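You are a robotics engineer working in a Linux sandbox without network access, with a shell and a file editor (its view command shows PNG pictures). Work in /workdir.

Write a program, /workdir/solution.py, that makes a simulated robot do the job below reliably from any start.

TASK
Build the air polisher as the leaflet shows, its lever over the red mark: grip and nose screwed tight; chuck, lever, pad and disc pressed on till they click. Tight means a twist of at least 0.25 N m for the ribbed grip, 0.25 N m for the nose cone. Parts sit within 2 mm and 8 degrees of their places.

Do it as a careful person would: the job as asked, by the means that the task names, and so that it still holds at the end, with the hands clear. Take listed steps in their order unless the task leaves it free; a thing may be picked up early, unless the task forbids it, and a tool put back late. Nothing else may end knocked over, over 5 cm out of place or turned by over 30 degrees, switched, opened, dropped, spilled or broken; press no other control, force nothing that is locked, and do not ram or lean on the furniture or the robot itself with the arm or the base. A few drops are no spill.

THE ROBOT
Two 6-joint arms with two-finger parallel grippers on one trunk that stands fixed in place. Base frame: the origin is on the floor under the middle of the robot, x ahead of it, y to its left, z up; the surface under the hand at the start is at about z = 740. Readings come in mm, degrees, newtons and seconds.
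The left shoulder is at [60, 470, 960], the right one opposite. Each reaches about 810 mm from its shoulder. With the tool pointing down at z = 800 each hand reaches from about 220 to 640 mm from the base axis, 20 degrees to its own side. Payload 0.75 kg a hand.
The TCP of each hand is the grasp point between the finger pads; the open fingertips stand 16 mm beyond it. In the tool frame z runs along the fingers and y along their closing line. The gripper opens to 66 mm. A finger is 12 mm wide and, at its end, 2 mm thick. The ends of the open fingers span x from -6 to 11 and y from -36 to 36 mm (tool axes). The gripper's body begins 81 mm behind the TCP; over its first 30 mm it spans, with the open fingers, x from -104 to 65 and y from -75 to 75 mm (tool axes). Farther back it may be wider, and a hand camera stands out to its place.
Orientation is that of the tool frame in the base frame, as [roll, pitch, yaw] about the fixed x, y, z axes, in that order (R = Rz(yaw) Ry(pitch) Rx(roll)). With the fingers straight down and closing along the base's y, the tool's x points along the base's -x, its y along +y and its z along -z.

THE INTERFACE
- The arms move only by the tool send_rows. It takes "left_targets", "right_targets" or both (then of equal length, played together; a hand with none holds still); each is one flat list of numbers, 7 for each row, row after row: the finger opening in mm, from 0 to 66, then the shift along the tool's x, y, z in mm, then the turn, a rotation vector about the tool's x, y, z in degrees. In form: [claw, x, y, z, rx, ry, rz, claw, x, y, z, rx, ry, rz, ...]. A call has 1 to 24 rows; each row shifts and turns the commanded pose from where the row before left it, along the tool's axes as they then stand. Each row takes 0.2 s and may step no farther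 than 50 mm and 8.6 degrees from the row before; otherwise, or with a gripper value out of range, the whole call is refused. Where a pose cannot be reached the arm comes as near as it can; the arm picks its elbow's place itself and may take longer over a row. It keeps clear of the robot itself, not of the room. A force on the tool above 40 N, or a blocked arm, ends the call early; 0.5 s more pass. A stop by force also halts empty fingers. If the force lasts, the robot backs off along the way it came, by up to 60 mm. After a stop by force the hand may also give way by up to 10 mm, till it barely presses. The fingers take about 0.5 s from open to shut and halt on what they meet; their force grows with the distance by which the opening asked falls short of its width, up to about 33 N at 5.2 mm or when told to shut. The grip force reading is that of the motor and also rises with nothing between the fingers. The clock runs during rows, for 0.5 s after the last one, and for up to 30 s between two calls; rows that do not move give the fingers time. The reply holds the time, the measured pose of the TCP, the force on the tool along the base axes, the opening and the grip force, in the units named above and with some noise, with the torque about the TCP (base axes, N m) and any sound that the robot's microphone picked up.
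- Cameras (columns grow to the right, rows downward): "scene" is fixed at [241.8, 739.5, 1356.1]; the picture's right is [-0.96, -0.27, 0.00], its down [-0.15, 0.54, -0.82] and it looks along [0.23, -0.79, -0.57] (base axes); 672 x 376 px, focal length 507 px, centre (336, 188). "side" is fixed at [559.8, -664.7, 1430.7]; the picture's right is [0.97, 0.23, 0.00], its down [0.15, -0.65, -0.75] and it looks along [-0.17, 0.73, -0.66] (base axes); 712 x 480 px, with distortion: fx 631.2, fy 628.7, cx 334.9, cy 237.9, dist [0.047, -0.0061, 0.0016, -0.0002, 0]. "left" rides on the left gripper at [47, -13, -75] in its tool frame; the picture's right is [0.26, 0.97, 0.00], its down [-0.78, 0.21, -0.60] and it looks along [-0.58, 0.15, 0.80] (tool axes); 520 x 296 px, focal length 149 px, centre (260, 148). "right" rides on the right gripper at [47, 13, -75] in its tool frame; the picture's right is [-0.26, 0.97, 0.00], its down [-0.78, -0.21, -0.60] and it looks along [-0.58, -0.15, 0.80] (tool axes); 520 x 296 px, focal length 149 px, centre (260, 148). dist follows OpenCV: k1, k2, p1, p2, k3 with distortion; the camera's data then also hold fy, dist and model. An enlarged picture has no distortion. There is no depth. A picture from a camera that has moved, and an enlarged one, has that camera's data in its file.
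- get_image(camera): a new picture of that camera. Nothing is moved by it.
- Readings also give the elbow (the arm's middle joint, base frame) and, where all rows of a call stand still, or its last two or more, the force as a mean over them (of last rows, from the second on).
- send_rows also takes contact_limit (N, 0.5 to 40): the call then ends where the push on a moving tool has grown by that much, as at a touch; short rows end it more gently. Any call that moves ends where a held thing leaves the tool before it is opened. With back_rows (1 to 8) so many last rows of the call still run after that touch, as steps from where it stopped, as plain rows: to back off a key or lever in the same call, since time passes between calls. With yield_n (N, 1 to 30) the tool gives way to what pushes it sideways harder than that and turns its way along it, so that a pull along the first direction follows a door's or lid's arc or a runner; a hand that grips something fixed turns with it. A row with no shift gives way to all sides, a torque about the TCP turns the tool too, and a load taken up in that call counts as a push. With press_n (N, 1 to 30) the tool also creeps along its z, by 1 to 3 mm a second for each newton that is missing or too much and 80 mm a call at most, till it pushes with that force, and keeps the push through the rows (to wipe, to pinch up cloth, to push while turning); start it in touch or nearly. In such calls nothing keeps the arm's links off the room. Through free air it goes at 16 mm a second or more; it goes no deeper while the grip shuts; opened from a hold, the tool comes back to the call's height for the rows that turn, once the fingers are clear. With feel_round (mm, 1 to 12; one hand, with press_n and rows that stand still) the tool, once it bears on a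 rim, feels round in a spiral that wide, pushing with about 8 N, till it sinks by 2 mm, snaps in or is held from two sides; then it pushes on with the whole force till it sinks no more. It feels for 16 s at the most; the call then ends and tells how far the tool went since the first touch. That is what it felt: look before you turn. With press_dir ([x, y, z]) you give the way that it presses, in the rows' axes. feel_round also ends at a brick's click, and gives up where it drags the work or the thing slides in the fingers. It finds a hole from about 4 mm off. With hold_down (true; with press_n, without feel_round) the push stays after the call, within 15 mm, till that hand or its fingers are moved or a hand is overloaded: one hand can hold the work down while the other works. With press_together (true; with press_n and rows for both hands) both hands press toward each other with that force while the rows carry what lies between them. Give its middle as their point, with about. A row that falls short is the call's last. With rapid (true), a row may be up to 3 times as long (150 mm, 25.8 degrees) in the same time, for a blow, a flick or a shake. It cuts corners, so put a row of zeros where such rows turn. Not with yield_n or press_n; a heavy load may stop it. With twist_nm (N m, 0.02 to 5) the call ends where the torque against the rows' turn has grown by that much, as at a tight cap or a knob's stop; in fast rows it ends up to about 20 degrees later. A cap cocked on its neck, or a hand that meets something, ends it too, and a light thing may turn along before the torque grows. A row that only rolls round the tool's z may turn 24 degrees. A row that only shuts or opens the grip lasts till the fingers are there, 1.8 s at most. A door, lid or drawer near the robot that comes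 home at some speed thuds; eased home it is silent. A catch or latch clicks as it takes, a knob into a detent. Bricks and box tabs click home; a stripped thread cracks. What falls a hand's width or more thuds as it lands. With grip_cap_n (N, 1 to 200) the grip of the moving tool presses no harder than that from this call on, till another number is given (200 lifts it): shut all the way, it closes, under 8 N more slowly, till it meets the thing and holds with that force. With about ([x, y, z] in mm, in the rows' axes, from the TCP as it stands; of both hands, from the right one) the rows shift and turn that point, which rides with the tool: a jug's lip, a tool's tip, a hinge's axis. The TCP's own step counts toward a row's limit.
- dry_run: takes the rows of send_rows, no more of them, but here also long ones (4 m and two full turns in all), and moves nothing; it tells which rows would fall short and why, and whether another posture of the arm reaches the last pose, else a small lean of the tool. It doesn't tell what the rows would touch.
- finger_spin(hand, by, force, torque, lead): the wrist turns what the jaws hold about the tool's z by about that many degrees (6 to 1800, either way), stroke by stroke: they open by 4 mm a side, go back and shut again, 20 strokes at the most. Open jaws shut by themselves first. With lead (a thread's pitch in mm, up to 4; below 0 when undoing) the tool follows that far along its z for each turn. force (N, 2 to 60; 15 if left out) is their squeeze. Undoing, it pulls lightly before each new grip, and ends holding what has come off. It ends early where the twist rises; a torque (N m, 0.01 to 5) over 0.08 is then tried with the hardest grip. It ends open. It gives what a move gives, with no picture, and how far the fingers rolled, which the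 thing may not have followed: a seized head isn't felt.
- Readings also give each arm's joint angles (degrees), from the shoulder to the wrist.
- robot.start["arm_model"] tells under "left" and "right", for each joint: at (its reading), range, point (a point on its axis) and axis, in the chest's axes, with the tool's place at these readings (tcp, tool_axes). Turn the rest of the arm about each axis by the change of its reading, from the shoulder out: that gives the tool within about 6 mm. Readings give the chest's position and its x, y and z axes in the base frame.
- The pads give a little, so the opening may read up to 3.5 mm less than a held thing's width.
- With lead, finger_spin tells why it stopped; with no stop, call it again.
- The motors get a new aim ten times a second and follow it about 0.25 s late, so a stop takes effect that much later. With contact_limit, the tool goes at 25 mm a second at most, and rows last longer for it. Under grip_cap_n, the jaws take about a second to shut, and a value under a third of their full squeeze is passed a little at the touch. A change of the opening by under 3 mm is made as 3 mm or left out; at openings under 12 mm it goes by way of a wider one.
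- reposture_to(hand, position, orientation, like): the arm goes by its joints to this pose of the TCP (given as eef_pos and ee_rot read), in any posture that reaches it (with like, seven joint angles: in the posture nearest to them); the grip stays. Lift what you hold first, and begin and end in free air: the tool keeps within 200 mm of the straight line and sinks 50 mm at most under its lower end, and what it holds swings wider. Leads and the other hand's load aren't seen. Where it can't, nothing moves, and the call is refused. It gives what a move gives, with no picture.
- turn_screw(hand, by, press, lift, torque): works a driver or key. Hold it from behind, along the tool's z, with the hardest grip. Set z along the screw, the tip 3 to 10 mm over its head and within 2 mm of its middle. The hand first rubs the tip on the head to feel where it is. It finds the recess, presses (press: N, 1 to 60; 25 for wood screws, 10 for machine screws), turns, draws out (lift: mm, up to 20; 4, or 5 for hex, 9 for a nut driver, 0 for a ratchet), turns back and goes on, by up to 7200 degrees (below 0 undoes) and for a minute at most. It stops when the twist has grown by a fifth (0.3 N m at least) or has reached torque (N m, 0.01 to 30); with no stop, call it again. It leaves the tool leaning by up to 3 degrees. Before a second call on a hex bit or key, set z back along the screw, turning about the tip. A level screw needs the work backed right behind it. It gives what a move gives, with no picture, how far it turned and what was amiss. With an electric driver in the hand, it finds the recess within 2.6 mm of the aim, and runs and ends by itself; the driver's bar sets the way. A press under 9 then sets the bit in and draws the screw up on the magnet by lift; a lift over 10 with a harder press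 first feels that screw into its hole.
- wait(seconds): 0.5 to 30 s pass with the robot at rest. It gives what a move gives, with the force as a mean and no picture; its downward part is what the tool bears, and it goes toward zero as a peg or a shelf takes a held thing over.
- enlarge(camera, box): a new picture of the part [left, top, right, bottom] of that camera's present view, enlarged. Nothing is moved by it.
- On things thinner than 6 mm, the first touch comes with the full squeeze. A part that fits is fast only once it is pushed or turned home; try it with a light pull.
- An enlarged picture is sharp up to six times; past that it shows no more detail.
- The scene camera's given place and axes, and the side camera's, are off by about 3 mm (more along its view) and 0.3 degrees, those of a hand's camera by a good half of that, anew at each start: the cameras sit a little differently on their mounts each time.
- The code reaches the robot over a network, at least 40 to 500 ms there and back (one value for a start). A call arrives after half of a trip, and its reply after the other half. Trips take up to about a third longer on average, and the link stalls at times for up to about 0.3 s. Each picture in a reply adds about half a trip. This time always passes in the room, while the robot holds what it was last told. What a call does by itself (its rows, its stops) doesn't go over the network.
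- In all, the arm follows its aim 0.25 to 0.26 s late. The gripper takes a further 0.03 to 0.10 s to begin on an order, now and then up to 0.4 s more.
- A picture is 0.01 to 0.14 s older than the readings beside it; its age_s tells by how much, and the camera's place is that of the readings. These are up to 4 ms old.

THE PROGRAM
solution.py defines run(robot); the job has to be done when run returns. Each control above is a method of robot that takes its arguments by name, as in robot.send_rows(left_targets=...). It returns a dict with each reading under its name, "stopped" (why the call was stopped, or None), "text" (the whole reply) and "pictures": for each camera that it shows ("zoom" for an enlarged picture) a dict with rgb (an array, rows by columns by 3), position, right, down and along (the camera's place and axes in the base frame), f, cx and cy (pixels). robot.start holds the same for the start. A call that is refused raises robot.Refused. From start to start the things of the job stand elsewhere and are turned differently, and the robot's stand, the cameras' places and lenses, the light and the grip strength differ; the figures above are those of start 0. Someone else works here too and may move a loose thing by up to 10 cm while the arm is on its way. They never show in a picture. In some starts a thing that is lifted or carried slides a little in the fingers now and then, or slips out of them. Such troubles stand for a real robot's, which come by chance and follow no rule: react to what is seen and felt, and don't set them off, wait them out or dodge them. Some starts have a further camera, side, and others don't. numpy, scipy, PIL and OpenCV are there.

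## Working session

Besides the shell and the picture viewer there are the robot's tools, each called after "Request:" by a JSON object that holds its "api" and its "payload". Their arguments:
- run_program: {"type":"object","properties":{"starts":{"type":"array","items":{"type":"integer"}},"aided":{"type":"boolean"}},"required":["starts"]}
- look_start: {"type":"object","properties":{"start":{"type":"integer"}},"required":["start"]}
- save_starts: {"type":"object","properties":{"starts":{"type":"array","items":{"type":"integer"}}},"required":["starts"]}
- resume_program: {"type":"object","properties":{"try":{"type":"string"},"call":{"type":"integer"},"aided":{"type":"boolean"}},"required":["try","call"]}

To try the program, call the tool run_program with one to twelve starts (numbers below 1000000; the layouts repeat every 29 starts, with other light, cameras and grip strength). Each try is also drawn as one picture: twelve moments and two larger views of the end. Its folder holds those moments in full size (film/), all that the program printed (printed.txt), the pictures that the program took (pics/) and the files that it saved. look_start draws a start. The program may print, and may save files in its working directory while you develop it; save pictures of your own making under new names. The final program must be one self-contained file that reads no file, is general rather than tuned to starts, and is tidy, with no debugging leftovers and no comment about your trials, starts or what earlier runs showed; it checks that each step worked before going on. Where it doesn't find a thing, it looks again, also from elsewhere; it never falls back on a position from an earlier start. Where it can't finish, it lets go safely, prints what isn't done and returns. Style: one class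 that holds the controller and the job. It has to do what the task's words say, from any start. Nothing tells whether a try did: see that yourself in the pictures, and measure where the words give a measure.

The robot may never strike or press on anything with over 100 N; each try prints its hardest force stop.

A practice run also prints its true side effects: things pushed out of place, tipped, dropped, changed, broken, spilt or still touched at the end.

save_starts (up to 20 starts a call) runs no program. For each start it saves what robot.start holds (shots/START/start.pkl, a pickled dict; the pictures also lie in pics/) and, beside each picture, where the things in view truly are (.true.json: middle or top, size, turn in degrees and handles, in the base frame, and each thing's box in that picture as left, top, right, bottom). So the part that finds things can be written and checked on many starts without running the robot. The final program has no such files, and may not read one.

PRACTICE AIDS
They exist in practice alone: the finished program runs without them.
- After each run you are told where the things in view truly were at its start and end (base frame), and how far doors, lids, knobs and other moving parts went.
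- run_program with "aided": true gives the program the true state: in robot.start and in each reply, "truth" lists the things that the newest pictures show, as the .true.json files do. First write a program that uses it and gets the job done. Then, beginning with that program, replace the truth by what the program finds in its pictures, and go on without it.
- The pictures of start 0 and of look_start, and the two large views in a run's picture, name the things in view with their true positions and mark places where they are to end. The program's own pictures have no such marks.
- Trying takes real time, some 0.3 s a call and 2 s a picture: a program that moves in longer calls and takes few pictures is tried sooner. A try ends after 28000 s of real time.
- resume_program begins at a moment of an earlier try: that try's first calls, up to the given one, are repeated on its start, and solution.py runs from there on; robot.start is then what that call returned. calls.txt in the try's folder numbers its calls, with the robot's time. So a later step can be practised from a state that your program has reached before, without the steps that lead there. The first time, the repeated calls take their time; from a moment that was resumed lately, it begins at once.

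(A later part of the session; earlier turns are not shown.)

```bash
cd /workdir; ls; wc -l src/*.py dev/harness.py; cat mk.sh; cat src/a_geom.py src/b_shapes.py src/c_parts.py
```

```text
__pycache__
dev
mk.sh
ov.sh
pics
runs
shots
solution.py
src
start0
  123 src/a_geom.py
  131 src/b_shapes.py
   87 src/c_parts.py
  256 src/d_sight.py
   40 src/e_chain.py
   31 src/f_plan.py
  514 src/g_robot.py
   65 dev/harness.py
 1247 total
#!/bin/bash
# mk.sh UNTIL [RESUME-snapshot] [extra file]
cd /workdir
cat src/[a-g]_*.py dev/harness.py > solution.py
echo "UNTIL='$1'; RESUME='${2:+/workdir/$2}'" >> solution.py
[ -n "$3" ] && cat $3 >> solution.py
python -m py_compile solution.py
[ -n "$2" ] && python -c "
import pickle; print('call',pickle.load(open('$2','rb'))[0])"
exit 0
"""Builds the air polisher with two soft arms.

Every part has an edge model. The models are fitted to the camera pictures, which gives the true
places of hands and parts; the arms are then steered by those places, not by their own readings.
Units are mm, N and radians, unless a name or a comment says degrees.
"""
from types import SimpleNamespace

import cv2
import numpy as np
from scipy.spatial import ConvexHull
from scipy.spatial.transform import Rotation

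DEG = np.pi / 180
UP = np.array([0.0, 0.0, 1.0])


# ---------------------------------------------------------------- poses

def turn(vector):
    return cv2.Rodrigues(np.asarray(vector, float))[0]


def turn_of(matrix):
    return Rotation.from_matrix(matrix[:3, :3]).as_rotvec()


def square(axes):
    """The rotation nearest to rounded axes."""
    left, _, right = np.linalg.svd(np.asarray(axes, float))
    return left @ right


def pose(position=(0, 0, 0), rotation=None, yaw=0.0):
    matrix = np.eye(4)
    matrix[:3, :3] = turn(UP * yaw) if rotation is None else rotation
    matrix[:3, 3] = position
    return matrix


def inverse(matrix):
    return pose(-matrix[:3, :3].T @ matrix[:3, 3], matrix[:3, :3].T)


def carry(matrix, points):
    return np.asarray(points, float) @ matrix[:3, :3].T + matrix[:3, 3]


def step_of(twist):
    return pose(twist[:3], turn(twist[3:]))


def twist_between(first, second):
    """The shift and turn that lead from one pose to the other, along the axes of the first."""
    relative = inverse(first) @ second
    return np.concatenate([relative[:3, 3], turn_of(relative)])


def shifted(matrix, shift):
    return pose(matrix[:3, 3] + shift, matrix[:3, :3])


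def yaw_of(matrix):
    return np.arctan2(matrix[1, 0] - matrix[0, 1], matrix[0, 0] + matrix[1, 1])


def tilt_of(matrix):
    return np.arccos(np.clip(matrix[2, 2], -1, 1))


def wrap(angle, period=2 * np.pi):
    return (angle + period / 2) % period - period / 2


def heading(angle):
    return np.array([np.cos(angle), np.sin(angle), 0.0])


def leaning(azimuth, lean):
    """Tool axes with a level closing line and the fingers leaning out toward the azimuth."""
    along = heading(azimuth) * np.sin(lean) - UP * np.cos(lean)
    closing = heading(azimuth + np.pi / 2)
    return np.stack([np.cross(closing, along), closing, along], axis=1)


def spread(shift, angle, about=None):
    """A pose covariance from standard deviations in mm and degrees, about a pose within the thing."""
    sigma = np.concatenate([np.broadcast_to(shift, 3), np.broadcast_to(angle, 3) * DEG])
    about = np.eye(4) if about is None else about
    axes = about[:3, :3]
    root = np.block([[axes, np.cross(about[:3, 3], axes.T).T], [np.zeros((3, 3)), axes]]) * np.maximum(sigma, 1e-4)
    return root @ root.T


def between(first, second, share):
    rotation = first[:3, :3] @ turn(share * turn_of(first[:3, :3].T @ second[:3, :3]))
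    return pose(first[:3, 3] + share * (second[:3, 3] - first[:3, 3]), rotation)


def ramp(first, second, pace, hold=0):
    """Poses from one to the other, at most pace mm and a third as many degrees apart."""
    twist = twist_between(first, second)
    count = int(max(np.linalg.norm(twist[:3]), 3 * np.linalg.norm(twist[3:]) / DEG) / pace) + 1
    return [first] * hold + [between(first, second, (k + 1) / count) for k in range(count)]


def picture_pose(picture):
    return pose(picture["position"], square(np.transpose([picture["right"], picture["down"], picture["along"]])))


def read_pose(reply, hand):
    return pose(reply[hand + "_eef_pos"], Rotation.from_euler("xyz", reply[hand + "_ee_rot"], degrees=True).as_matrix())


def distance_to(point, start, end):
    share = np.clip((point - start) @ (end - start) / max((end - start) @ (end - start), 1e-9), 0, 1)
    return np.linalg.norm(start + share * (end - start) - point)


def unit(vectors):
    return vectors / np.maximum(np.linalg.norm(vectors, axis=-1, keepdims=True), 1e-9)


# ---------------------------------------------------------------- shapes

SPACING = 0.6


def piece(curves=(), flanks=(), bands=(), hulls=()):
    """Curves and flanks are looked for in pictures; bands and hulls hide what lies behind them."""
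    return SimpleNamespace(curves=list(curves), flanks=list(flanks), bands=list(bands), hulls=list(hulls))


def arc(radius, z, outward=(0, 1), centre=(0, 0)):
    angle = np.linspace(0, 2 * np.pi, int(2 * np.pi * radius / SPACING), endpoint=False)
    radial = np.stack([np.cos(angle), np.sin(angle), 0 * angle], axis=1)
    return radial * radius + (*centre, z), np.cross(UP, radial), radial * outward[0] + UP * outward[1]


def segment(start, end, outward):
    start, end = np.asarray(start, float), np.asarray(end, float)
    count = max(2, int(np.linalg.norm(end - start) / SPACING))
    points = start + np.outer((np.arange(count) + 0.5) / count, end - start)
    return points, np.tile(unit(end - start), (count, 1)), np.tile(unit(np.asarray(outward, float)), (count, 1))


def lathe(profile, plain=(), unseen=()):
    """A turned body from its (radius, z) corners, counter-clockwise.

    Corners listed in plain show no edge, and neither do the outlines that begin at those in unseen.
    """
    corners = np.array(profile, float)
    ahead = np.roll(corners, -1, axis=0)
    normals = unit((ahead - corners)[:, ::-1] * (1, -1))
    made = piece()
    for index, (corner, following) in enumerate(zip(corners, ahead)):
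        if corner[0] > 0 and index not in plain:
            made.curves.append(arc(*corner, outward=unit(normals[index] + normals[index - 1])))
        if corner[0] > 0 or following[0] > 0:
            made.bands.append((*corner, *following))
        if normals[index, 0] > 0.5 and following[1] - corner[1] > 2 and index not in unseen:
            made.flanks.append((*corner, *following))
    return made


def block(corners, seen=lambda start, end: True):
    """A convex body from its corners; seen picks the edges that show."""
    hull = ConvexHull(np.array(corners, float))
    made = piece(hulls=[np.unique(hull.equations.round(6), axis=0)])
    for face, neighbours in enumerate(hull.neighbors):
        for slot, other in enumerate(neighbours):
            normals = hull.equations[[face, other], :3]
            start, end = hull.points[np.delete(hull.simplices[face], slot)]
            if other > face and normals[0] @ normals[1] < 0.9 and seen(start, end):
                made.curves.append(segment(start, end, normals.sum(axis=0)))
    return made


def prism(outline, low, high, **options):
    return block([(x, y, z) for x, y in outline for z in (low, high)], **options)


def rectangle(x0, x1, y0, y1):
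    return [(x0, y0), (x1, y0), (x1, y1), (x0, y1)]


def hexagon(flats, centre=(0, 0), start=0.0):
    return [centre + heading(start + k * np.pi / 3)[:2] * flats / np.sqrt(3) for k in range(6)]


def mark(outline, z, closed=True):
    """Lines drawn on a face that looks up."""
    pairs = list(zip(outline, [*outline[1:], outline[0]]))[:None if closed else -1]
    return piece([segment((*start, z), (*end, z), UP) for start, end in pairs])


def hole(radius, z, centre):
    return piece([arc(radius, z, centre=centre)])


def shape(*pieces):
    curves = [curve for each in pieces for curve in each.curves]
    columns = [np.concatenate([np.zeros((0, 3))] + [curve[k] for curve in curves]) for k in range(3)]
    return SimpleNamespace(
        points=columns[0], tangents=columns[1], outward=columns[2],
        labels=np.repeat(np.arange(len(curves)), [len(curve[0]) for curve in curves]), curves=len(curves),
        flanks=[flank for each in pieces for flank in each.flanks],
        bands=np.array([band for each in pieces for band in each.bands]).reshape(-1, 4),
        hulls=[hull for each in pieces for hull in each.hulls])


def outline_of(form, eye):
    """Points, tangents, outward directions and curve numbers of all edges, for an eye in the shape's frame."""
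    found = [(form.points, form.tangents, form.outward, form.labels)]
    for index, (r0, z0, r1, z1) in enumerate(form.flanks):
        slope = (r1 - r0) / (z1 - z0)
        cosine = (r0 + slope * (eye[2] - z0)) / max(np.hypot(*eye[:2]), 1e-6)
        for side in (-1, 1) if abs(cosine) < 1 else ():
            radial = heading(np.arctan2(eye[1], eye[0]) + side * np.arccos(cosine))
            line = segment(radial * r0 + UP * z0, radial * r1 + UP * z1, radial - UP * slope)
            found.append((*line, np.full(len(line[0]), form.curves + index)))
    return [np.concatenate(column) for column in zip(*found)]


def hides(form, points, eye):
    """Whether the shape lies between each point and the eye (all in the shape's frame)."""
    rays = eye - points
    hidden = np.zeros(len(points), bool)
    with np.errstate(all="ignore"):
        for planes in form.hulls:
            rate = rays @ planes[:, :3].T
            reach = -(points @ planes[:, :3].T + planes[:, 3]) / rate
            enter = np.where(rate < 0, reach, 0).max(axis=1)
            hidden |= np.maximum(enter, 0) < np.minimum(np.where(rate >= 0, reach, 1).min(axis=1), 1)
        if len(form.bands):
            flat = (rays[:, :2] ** 2).sum(axis=1)
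            lead = (rays[:, :2] * points[:, :2]).sum(axis=1)
            square = (points[:, :2] ** 2).sum(axis=1)
            near = np.flatnonzero(square - lead ** 2 / flat < form.bands[:, 0].max() ** 2)
            flat, lead, square, z, climb = (each[near, None] for each in (flat, lead, square, points[:, 2], rays[:, 2]))
            r0, z0, r1, z1 = form.bands.T
            slope = (r1 - r0) / np.where(z1 == z0, 1, z1 - z0)
            radius = r0 + slope * (z - z0)
            a, b, c = flat - (slope * climb) ** 2, lead - radius * slope * climb, square - radius ** 2
            t = (z0 - z) / climb
            span = np.sqrt(square + 2 * t * lead + t * t * flat)
            hit = (z1 == z0) & (t > 0) & (t < 1) & ((span - r0) * (span - r1) <= 0)
            for sign in (-1, 1):
                t = (-b + sign * np.sqrt(b * b - a * c)) / a
                hit |= (z1 != z0) & (t > 0) & (t < 1) & ((z + t * climb - z0) * (z + t * climb - z1) <= 0)
            hidden[near] |= hit.any(axis=1)
    return hidden


# ---------------------------------------------------------------- the kit

TABLE = 740.0
BOARD_TOP = 16.0


def upper(level):
    return lambda start, end: max(start[2], end[2]) > level


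def rotor_slots():
    lines = []
    for quarter in range(4):
        place = pose(yaw=quarter * np.pi / 2)
        slot = carry(place, [(14.6, -1.8, 0), (5.8, -1.8, 0), (5.8, 1.8, 0), (14.6, 1.8, 0)])[:, :2]
        lines.append(mark(list(slot), 40, closed=False))
        lines.append(piece([segment(*carry(place, [(14.9, y, 1), (14.9, y, 38.5)]), place[:3, 0]) for y in (-1.8, 1.8)]))
    return lines


def lever_bar(low, high, shift_low, shift_high, half, thick):
    return block([(shift + x, y, z) for shift, z in ((shift_low, low), (shift_high, high))
                  for x in (-thick, thick) for y in (-half, half)], lambda start, end: start[2] != end[2] or start[2] > 50)


def finger_edges(side):
    lines = [((7.2, 0, 16), (-0.7, -0.05, 15.65)), ((-2.5, 0.15, 13.4), (-22.9, 5.9, -43.6)),
             ((0.7, 2.2, -4.5), (-15.5, 6.65, -49.9)), ((8.3, 2.95, 14.5), (15.7, 19.1, -22.7))]
    return shape(piece([segment(*(np.array(line) * (1, side, 1)), UP) for line in lines]))


def finger_body(side):
    """A little more than the finger hides: its blade, and its knuckle with the carriage."""
    blade = [(x, y, 16.8) for x in (-2.5, 9) for y in (-0.6, 2.9)] + [(20.4, 4.8, -39), (20, 27.2, -39)]
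    blade += [(x, y, -58) for x in (-30, 20) for y in (6.5, 28)]
    knuckle = [(x, y, z) for x, z in ((19, -39), (24.5, -47), (24.5, -58), (24, -81), (-25, -81), (-25, -58)) for y in (6, 28.5)]
    return shape(*[block(np.array(corners) * (1, side, 1), lambda start, end: False) for corners in (blade, knuckle)])


BOLTS = [(x, y) for x in (-33, 33) for y in (-39, 39)]
SHAPES = {
    "palm": shape(prism(rectangle(-60, 65, -75, 75), -190, -90, seen=lambda start, end: False)),
    "board": shape(prism(rectangle(-105, 105, -100, 100), -BOARD_TOP, 0)),
    "fixture": shape(
        prism(rectangle(-44, 44, -50, 50), 0, 7.7, seen=upper(1)),
        lathe([(0, 8), (27, 8), (27, 27.1), (26, 28), (0, 28)], plain=(3,)),
        mark(hexagon(24.6, start=np.pi / 6), 28), mark([(-29, 0), (-42, -9), (-42, 9)], 8),
        *[prism(hexagon(8.0, bolt, np.pi / 6), 9, 13, seen=upper(10)) for bolt in BOLTS]),
    "tail": shape(
        lathe([(0, 0), (27.9, 0), (27.9, 14.8), (23.9, 15), (23.9, 30.2), (23.1, 31.2), (11.2, 31), (11.2, 27.2), (0, 27.2)], plain=(3, 4)),
        prism(hexagon(24.0, start=np.pi / 6), -22, 0),
        prism(rectangle(-42.8, -26, -8.9, 8.9), 0, 14.9), mark(rectangle(-38.5, -33.5, -5, 5), 15), hole(2.5, 31.1, (20, 0))),
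    "ring": shape(lathe([(24.5, 0), (28.2, 0), (28.2, 8), (24.5, 7.8)])),
    "pin": shape(lathe([(0, 0), (1.5, 0), (2.5, 1), (2.5, 69), (1.5, 70), (0, 70)], plain=(1, 2, 3))),
    "bearing": shape(lathe([(4.2, 0), (11, 0), (11, 11.2), (10.2, 12), (4.8, 12), (4.2, 11.3)], plain=(3, 4)),
                     hole(9.2, 12, (0, 0)), hole(6.3, 12, (0, 0))),
    "plate": shape(lathe([(11.5, 0), (23.9, 0), (23.9, 7.7), (11.5, 7.6)]), hole(2.7, 8, (20, 0))),
    "rotor": shape(lathe([(0, -11), (3, -11), (4, -10), (4, 0), (14.9, 0), (14.9, 39.6), (4, 40), (4, 89.5), (2.8, 91), (0, 91)],
                         plain=(1, 2, 3, 7)), *rotor_slots()),
    "cylinder": shape(lathe([(0, 0), (23.9, 0), (23.9, 40), (0, 40)]), hole(18.5, 40, (-1.5, 0)), hole(2.7, 40, (20, 0))),
    "vane": shape(prism(rectangle(-4.6, 4.6, -1.5, 1.5), 0, 39)),
    "spacer": shape(lathe([(4.3, 0), (8, 0), (8, 15.7), (4.3, 15.7)])),
    "grip": shape(lathe([(25.2, 0), (28.2, 0), (28.1, 76), (25.4, 76.1)])),
    "nose": shape(lathe([(0, 0), (24.5, 0), (24.5, 9), (28.2, 9), (28.2, 21), (14, 30.2), (8.7, 30.2), (8.7, 20), (0, 20)], plain=(7,), unseen=(4,))),
    "lever": shape(lever_bar(-10, 0, 0, 0, 4.5, 2), lever_bar(0, 17, 0, 0, 6.5, 2), lever_bar(17, 69.5, 0, -8.6, 6.5, 2)),
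    "chuck": shape(lathe([(0, 0), (9, 0), (9, 16), (10, 16), (10, 28), (4, 28), (4, 16), (0, 16)], plain=(7,))),
    "pad": shape(lathe([(0, -10), (3.5, -10), (3.5, 0), (8, 0), (8, 14), (23, 14), (23, 19.8), (6, 19.8), (6, 13), (0, 13)])),
    "disc": shape(lathe([(0, 0), (6, 0), (6, 9), (25.3, 9), (25.3, 16.3), (24, 18.2), (0, 18.2)])),
}

# Where the parts stand on their boards: shape, x, y, z of the shape's origin, and turn in degrees.
BOARDS = {
    "left": {
        "pin": ("pin", 77, -70, -12, 0), "rotor": ("rotor", 73, -12, 0, 0), "cylinder": ("cylinder", 75, 62, 0, 0),
        "lower bearing": ("bearing", -77, -12, 0, 0), "upper bearing": ("bearing", -23, -12, 0, 0),
        "spacer": ("spacer", 23, -12, 0, 0),
        "lower plate": ("plate", -75, 62, 0, 0), "upper plate": ("plate", -1, 62, 0, 0),
        **{f"vane {k + 1}": ("vane", -77 + 36 * k, -70.5, -11, -90) for k in range(4)},
    },
    "right": {
        "tail": ("tail", -62.7, 65, 11, 0), "ring": ("ring", -75, -75, 0, 0), "grip": ("grip", 77, -71, 0, 0),
        "nose": ("nose", 13, 25, 0, 0), "chuck": ("chuck", -67, -6, 0, 0), "disc": ("disc", 0, -69, 0, 0),
        "pad": ("pad", 77, 13, 0, 0), "lever": ("lever", 79, 77, 0, 0),
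    },
}
```

```bash
cd /workdir; cat src/d_sight.py src/e_chain.py src/f_plan.py
```

```text
# ---------------------------------------------------------------- fitting shapes to pictures

BINS = 8


def frame(name, local, parent=None, form=None):
    """A rigid thing: its pose in its parent, and its shape if it has one."""
    return SimpleNamespace(name=name, local=local, parent=parent, form=form, slot=None)


def world(thing):
    return thing.local if thing.parent is None else world(thing.parent) @ thing.local


def lineage(thing):
    return [] if thing is None else [thing] + lineage(thing.parent)


def among(thing, things):
    return any(thing is each for each in things)


def count_of(samples):
    return sum(len(sample.points) for sample in samples)


def view_of(picture, camera):
    """A picture made ready for fitting: colour gradients, and edge strength by direction."""
    image = cv2.GaussianBlur(np.asarray(picture["rgb"], np.float32), (0, 0), 0.9)
    gx, gy = (cv2.Sobel(image, cv2.CV_32F, *order, scale=0.125) for order in ((1, 0), (0, 1)))
    xx, yy, xy = ((a * b).mean(axis=2) for a, b in ((gx, gx), (gy, gy), (gx, gy)))
    floor = 0.7 + 1.5 * np.sqrt(np.median(xx + yy)) + 0.012 * cv2.blur(image.mean(axis=2), (7, 7))
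    tensor = np.dstack([xx - yy, 2 * xy]) / (floor ** 2)[..., None]
    return SimpleNamespace(camera=camera, f=float(picture["f"]), rgb=picture["rgb"], gx=gx, gy=gy, floor=floor,
                           centre=np.array([picture["cx"], picture["cy"]]) - 0.5, size=np.array(image.shape[1::-1]),
                           tensor=tensor, maps={})


def edge_maps(view, blur):
    """For each direction, how near each pixel is to an edge of that direction."""
    if blur not in view.maps:
        layers = []
        for angle in np.arange(BINS) * 2 * np.pi / BINS:
            along = view.tensor @ np.float32([np.cos(angle), np.sin(angle)])
            power = np.maximum(2.5 * along - 1.5 * np.linalg.norm(view.tensor, axis=2), 0)
            layer = cv2.GaussianBlur(1 - 1 / np.sqrt(1 + 0.5 * power), (0, 0), blur)
            layers.append(layer - cv2.GaussianBlur(layer, (0, 0), 2 * blur + 3))
        view.maps[blur] = np.pad(np.array(layers) * np.hypot(1, blur / 1.5), ((0, 0), (1, 1), (1, 1)))
    return view.maps[blur]


def project(view, points):
    local = carry(inverse(world(view.camera)), points)
    return local[..., :2] / np.maximum(local[..., 2:], 1e-3) * view.f + view.centre, local[..., 2]


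def ray_of(view, pixels):
    camera = world(view.camera)
    flat = (np.asarray(pixels, float) - view.centre) / view.f
    return camera[:3, 3], flat @ camera[:3, :2].T + camera[:3, 2]


def colour_at(view, point):
    """The mean colour around a point, as shares of red, green and blue."""
    patch = cv2.getRectSubPix(np.float32(view.rgb), (3, 3), tuple(project(view, point)[0])).mean(axis=(0, 1))
    return patch / (patch.sum() + 1)


def visible_edges(view, things, covers, pitch=4.0, margin=0):
    """Samples, about pitch pixels apart, of those edges of the things that the view should show."""
    eye = world(view.camera)[:3, 3]
    samples = []
    for thing in things:
        place = world(thing)
        points, tangents, outward, labels = outline_of(thing.form, carry(inverse(place), eye))
        pixels, depth = project(view, carry(place, points))
        length = np.linalg.norm(project(view, carry(place, points + tangents * SPACING))[0] - pixels, axis=1)
        keep = (depth > 20) & (pixels > 2 - margin).all(axis=1) & (pixels < view.size - 3 + margin).all(axis=1)
        keep &= np.diff(np.floor(np.cumsum(np.minimum(length, pitch)) / pitch), prepend=0) > 0
        keep = np.flatnonzero(keep)
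        lifted = carry(place, points + 0.25 * outward)
        for cover in [thing] + [each for each in covers if each is not thing]:
            if len(keep):
                back = inverse(world(cover))
                keep = keep[~hides(cover.form, carry(back, lifted[keep]), carry(back, eye))]
        if len(keep):
            samples.append(SimpleNamespace(view=view, thing=thing, points=points[keep], tangents=tangents[keep],
                                           labels=labels[keep]))
    return samples


def linearise(sample, free):
    """Pixels, edge normals, depths, and how the pixels move with each free frame's twist."""
    view, place = sample.view, world(sample.thing)
    camera = world(view.camera)
    points = carry(place, sample.points)
    pixels, depth = project(view, points)
    flat = (pixels - view.centre) / view.f
    gain = (camera[:3, :2].T[None] - flat[:, :, None] * camera[:3, 2]) * (view.f / depth)[:, None, None]
    along = unit(np.einsum("nij,nj->ni", gain, sample.tangents @ place[:3, :3].T))
    jacobian = np.zeros((len(points), 2, 6 * len(free)))
    carried, seeing = lineage(sample.thing), lineage(view.camera)
    for index, thing in enumerate(free):
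        sign = among(thing, carried) - among(thing, seeing)
        if sign:
            axes = world(thing)
            local = gain @ axes[:3, :3]
            jacobian[:, :, 6 * index:6 * index + 3] = sign * local
            jacobian[:, :, 6 * index + 3:6 * index + 6] = sign * np.cross(carry(inverse(axes), points)[:, None], local)
    return pixels, along[:, ::-1] * (1, -1), depth, jacobian


def nearest_edges(view, pixels, normals, reach):
    """Along each normal: the offset of the likeliest edge in the picture and its strength (0 to 1)."""
    offsets = np.arange(-np.ceil(reach * 2 + 1.5), np.ceil(reach * 2 + 1.5) + 0.1, 0.5)
    tangents = normals[:, ::-1] * (1, -1)
    gx = gy = 0
    for slide in (-1.2, 1.2):
        spots = (pixels + slide * tangents)[:, None] + offsets[:, None] * normals[:, None]
        u, v = np.float32(spots[..., 0]), np.float32(spots[..., 1])
        gx = gx + 0.5 * cv2.remap(view.gx, u, v, cv2.INTER_CUBIC)
        gy = gy + 0.5 * cv2.remap(view.gy, u, v, cv2.INTER_CUBIC)
    across = ((gx * normals[:, :1, None] + gy * normals[:, 1:, None]) ** 2).mean(axis=2)
    along = ((gx * tangents[:, :1, None] + gy * tangents[:, 1:, None]) ** 2).mean(axis=2)
    floor = cv2.remap(view.floor, u, v, cv2.INTER_LINEAR, borderMode=cv2.BORDER_REPLICATE)
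    strength = 1 - 1 / np.sqrt(1 + 0.5 * np.maximum(across - 4 * along, 0) / floor ** 2)
    size = np.sqrt(across)
    before, middle, after = size[:, :-2], size[:, 1:-1], size[:, 2:]
    peak = (middle > before) & (middle >= after)
    exact = offsets[1:-1] + 0.25 * (before - after) / np.minimum(before - 2 * middle + after, -1e-9)
    strength = np.where(peak, strength[:, 1:-1], 0)
    best = np.argmax(strength * size[:, 1:-1] ** 0.25 * np.exp(-0.5 * (exact / reach) ** 2), axis=1)
    rows = np.arange(len(best))
    return np.where(strength[rows, best] > 0, exact[rows, best], 0), strength[rows, best]


def nudge(free, twists):
    for thing, twist in zip(free, np.reshape(twists, (-1, 6))):
        thing.local = thing.local @ step_of(twist)


def edge_noise(view, depth):
    """Pixels by which one sample may be off; neighbours err together, which the factor allows for."""
    return 2.5 * np.hypot(0.35, 0.1 * view.f / depth)


def refine(samples, free, priors, cov, reaches):
    """Gauss-Newton on the free frames, from their priors and the edges; gives the joint covariance."""
    stiffness = np.linalg.inv(cov)
    for reach in reaches:
        offset = np.concatenate([twist_between(prior, thing.local) for prior, thing in zip(priors, free)])
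        rows = [(np.zeros((0, len(offset))), np.zeros(0), np.zeros(0), np.zeros(0))]
        for sample in samples:
            pixels, normals, depth, jacobian = linearise(sample, free)
            width = np.maximum(reach, 0.2 * sample.view.f / np.median(depth))
            gap, strength = nearest_edges(sample.view, pixels, normals, width)
            rows.append((np.einsum("ni,nij->nj", normals, jacobian), gap,
                         strength / edge_noise(sample.view, depth) ** 2, np.full(len(gap), width)))
        slope, gap, trust, width = (np.concatenate(column) for column in zip(*rows))
        change = np.zeros(len(offset))
        for _ in range(3):
            weight = trust / (1 + ((gap - slope @ change) / (0.9 * width)) ** 2) ** 2
            normal = stiffness + slope.T @ (slope * weight[:, None])
            change = np.linalg.solve(normal, slope.T @ (weight * gap) - stiffness @ offset)
        nudge(free, change)
    return np.linalg.inv(normal)


def agreement(samples):
    """Per sample: how well an edge in the picture bears it out (0 to 1)."""
    scores = [np.zeros(0)]
    for sample in samples:
        pixels, normals, depth, _ = linearise(sample, [])
        width = max(1.0, 0.3 * sample.view.f / np.median(depth))
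        gap, strength = nearest_edges(sample.view, pixels, normals, width)
        scores.append(strength * np.exp(-0.5 * (gap / width) ** 2))
    return np.concatenate(scores)


def search(samples, free, cov, tries=3):
    """Moves the free frames to where the samples of one view fit best, within their uncertainty."""
    view = samples[0].view
    pixels, normals, _, jacobian = (np.concatenate(column) for column in zip(*(linearise(s, free) for s in samples)))
    every = slice(None, None, len(pixels) // 350 + 1)
    pixels, normals, jacobian = pixels[every], normals[every], jacobian[every]
    bins = np.rint(np.arctan2(normals[:, 1], normals[:, 0]) / np.pi * BINS).astype(int) % BINS
    root = np.linalg.cholesky(cov)
    moves = (jacobian @ root).reshape(2 * len(pixels), -1)
    _, sizes, modes = np.linalg.svd(moves / np.sqrt(len(pixels)), full_matrices=False)
    modes, sizes = modes[sizes > 0.4], sizes[sizes > 0.4]
    if not len(sizes):
        return
    moves = np.float32(moves @ modes.T)
    chance = np.random.default_rng(0)

    def merit(guesses, blur):
        spots = (np.float32(guesses) @ moves.T).reshape(len(guesses), -1, 2) + np.float32(pixels + 1.5)
        u, v = (np.clip(spots[..., k], 0, view.size[k] + 1).astype(np.int32) for k in (0, 1))
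        return edge_maps(view, blur)[bins, v, u].mean(axis=1) - 0.002 * (guesses ** 2).sum(axis=1)

    blur = float(np.clip(np.rint(max(sizes[0] / 8, sizes[min(2, len(sizes) - 1)] / 3)), 2, 5))
    guesses = chance.standard_normal((5000, len(sizes))) * np.where(sizes > 0.5 * sizes[0], 1.6, 1.0)
    guesses[0] = 0
    guesses = guesses[np.argsort(-merit(guesses, blur))]
    priors, results = [thing.local for thing in free], []
    for _ in range(tries):
        best = guesses[0]
        guesses = guesses[np.linalg.norm((guesses - best) * sizes, axis=1) > 2.5 * blur]
        for level in (blur, blur, 2.0, 2.0, 1.0, 1.0):
            crowd = best + chance.standard_normal((300, len(sizes))) * np.minimum(0.8 * level / sizes, 0.8)
            crowd[0] = best
            best = crowd[np.argsort(-merit(crowd, level))[:8]].mean(axis=0)
        nudge(free, root @ modes.T @ best)
        refine(samples, free, priors, cov, (3, 2, 1.5, 1))
        offset = np.concatenate([twist_between(prior, thing.local) for prior, thing in zip(priors, free)])
        doubt = 0.002 * (np.linalg.solve(root, offset) ** 2).sum()
        results.append((agreement(samples).mean() - doubt, [thing.local for thing in free]))
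        for thing, prior in zip(free, priors):
            thing.local = prior
        if not len(guesses):
            break
    for thing, local in zip(free, max(results, key=lambda result: result[0])[1]):
        thing.local = local


def scan(view, root, things, centre, radius, yaws, keep=4):
    """Likely poses of a frame with its things, level and within a radius of the centre, the best first."""
    back = inverse(world(view.camera))
    scale = view.f / max(carry(back, centre)[2], 80)
    blur = float(np.clip(np.rint(radius * scale / 60), 1, 3))
    stride = 1.3 * blur / scale
    ticks = np.arange(-radius, radius + stride, stride)
    shifts = np.stack(np.meshgrid(ticks, ticks, [0.0]), axis=-1).reshape(-1, 3)
    shifts = shifts[np.linalg.norm(shifts, axis=1) <= radius]
    layers, moved = edge_maps(view, blur), np.float32(shifts @ back[:3, :3].T)
    kept, parent, merits = root.local, np.eye(4) if root.parent is None else world(root.parent), []
    for yaw in yaws:
        root.local = inverse(parent) @ pose(centre, yaw=yaw)
        samples = visible_edges(view, things, things, margin=1000)
        points = np.concatenate([carry(back @ world(sample.thing), sample.points) for sample in samples])
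        normals = np.concatenate([linearise(sample, [])[1] for sample in samples])
        every = slice(None, None, len(points) // 200 + 1)
        bins = np.rint(np.arctan2(normals[every, 1], normals[every, 0]) / np.pi * BINS).astype(int) % BINS
        x, y, z = (moved[:, None, k] + np.float32(points[every, k]) for k in range(3))
        gain = np.float32(view.f) / np.maximum(z, 1)
        u, v = (np.clip(each * gain + np.float32(view.centre[k] + 1.5), 0, view.size[k] + 1).astype(np.int32)
                for k, each in enumerate((x, y)))
        merits.append(layers[bins, v, u].mean(axis=1))
    root.local, merits, found = kept, np.array(merits), []
    for _ in range(keep):
        row, column = np.unravel_index(np.argmax(merits), merits.shape)
        found.append(pose(centre + shifts[column], yaw=yaws[row]))
        merits[np.ix_(abs(wrap(yaws - yaws[row])) < 15 * DEG, np.linalg.norm(shifts - shifts[column], axis=1) < 4 * stride)] = -1
    return found


# ---------------------------------------------------------------- arm kinematics

JOINTS = [0, 1, 3, 4, 5, 6]


def chain_of(start, hand):
    """The arm's joint axes in the base frame, at the angles that its model gives."""
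    model, chest = start["arm_model"][hand], pose(start["chest position"], square(np.transpose(start["chest axes"])))
    return SimpleNamespace(
        angles=np.array(model["at"])[JOINTS] * DEG, limits=np.array(model["range"])[JOINTS] * DEG,
        points=carry(chest, np.array(model["point"])[JOINTS]), axes=unit(np.array(model["axis"])[JOINTS] @ chest[:3, :3].T),
        tool=chest @ pose(model["tcp"], square(np.transpose(model["tool_axes"]))))


def forward(chain, angles):
    """The tool's pose, and the twist along its own axes for a turn of each joint."""
    place, axes, points = np.eye(4), [], []
    for axis, point, change in zip(chain.axes, chain.points, angles - chain.angles):
        axes.append(place[:3, :3] @ axis)
        points.append(carry(place, point))
        rotation = turn(axis * change)
        place = place @ pose(point - rotation @ point, rotation)
    place = place @ chain.tool
    shifts = np.cross(axes, place[:3, 3] - np.array(points))
    return place, np.vstack([(shifts @ place[:3, :3]).T, (np.array(axes) @ place[:3, :3]).T])


def backward(chain, target, angles):
    """Joint angles for a pose, from nearby ones, and by how many mm they miss it."""
    scale = np.array([1, 1, 1, 200, 200, 200])
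    for _ in range(40):
        place, jacobian = forward(chain, angles)
        gap, slope = twist_between(place, target) * scale, jacobian * scale[:, None]
        if np.linalg.norm(gap) < 0.005:
            break
        change = np.linalg.solve(slope.T @ slope + 4 * np.eye(6), slope.T @ gap)
        angles = angles + change * min(1, 0.4 / np.abs(change).max())
    return angles, np.linalg.norm(gap)


# ---------------------------------------------------------------- the steps of the leaflet

TIP = np.array([3.5, 0, 12.5])
PAD = np.array([2.5, 0, 7.0])


def step(name, width, spot, held_at, base, seat, mates, free_yaw=True, let_go=0.0, across=None):
    """One part's way into the polisher.

    The jaws take it by width, with their spot at its point held_at; across is its axis between the jaws, if
    it has to be one. It ends at seat on the part base. On the way each mate, (its point, another part,
    that part's point), has to meet. It is let go at let_go over its seat.
    """
    return SimpleNamespace(name=name, width=width, spot=spot, held_at=np.array(held_at, float), base=base,
                           seat=pose(seat), mates=mates, free_yaw=free_yaw, let_go=let_go, across=across)


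AXIS, PIN_HOLE = (0, 0, 0), (20, 0, 0)
PIN_TOP, SHAFT_TOP = ("pin", (0, 0, 70)), ("rotor", (0, 0, 91))
STEPS = {each.name: each for each in [
    step("tail", 47.8, TIP, (0, 0, 23), "fixture", (0, 0, 32), [((0, 0, -22), "fixture", (0, 0, 28))], False),
    step("lower bearing", 22, TIP, (0, 0, 10), "tail", (0, 0, 27), [(AXIS, "tail", (0, 0, 31))]),
    step("ring", 56.4, TIP, (0, 0, 6.6), "tail", (0, 0, 15), [(AXIS, "tail", (0, 0, 31))]),
    step("pin", 5, PAD, (0, 0, 48), "tail", (20, 0, 17), [(AXIS, "tail", (20, 0, 31))]),
    step("lower plate", 47.8, TIP, (0, 0, 6.6), "tail", (0, 0, 31),
         [(PIN_HOLE, *PIN_TOP), (AXIS, "lower bearing", (0, 0, 12))], False),
    step("rotor", 8, PAD, (0, 0, 66), "tail", (0, 0, 39), [((0, 0, -11), "lower bearing", (0, 0, 12))], False),
    step("cylinder", 47.8, PAD, (0, 0, 30), "tail", (0, 0, 39), [(PIN_HOLE, *PIN_TOP)], False),
]}
```

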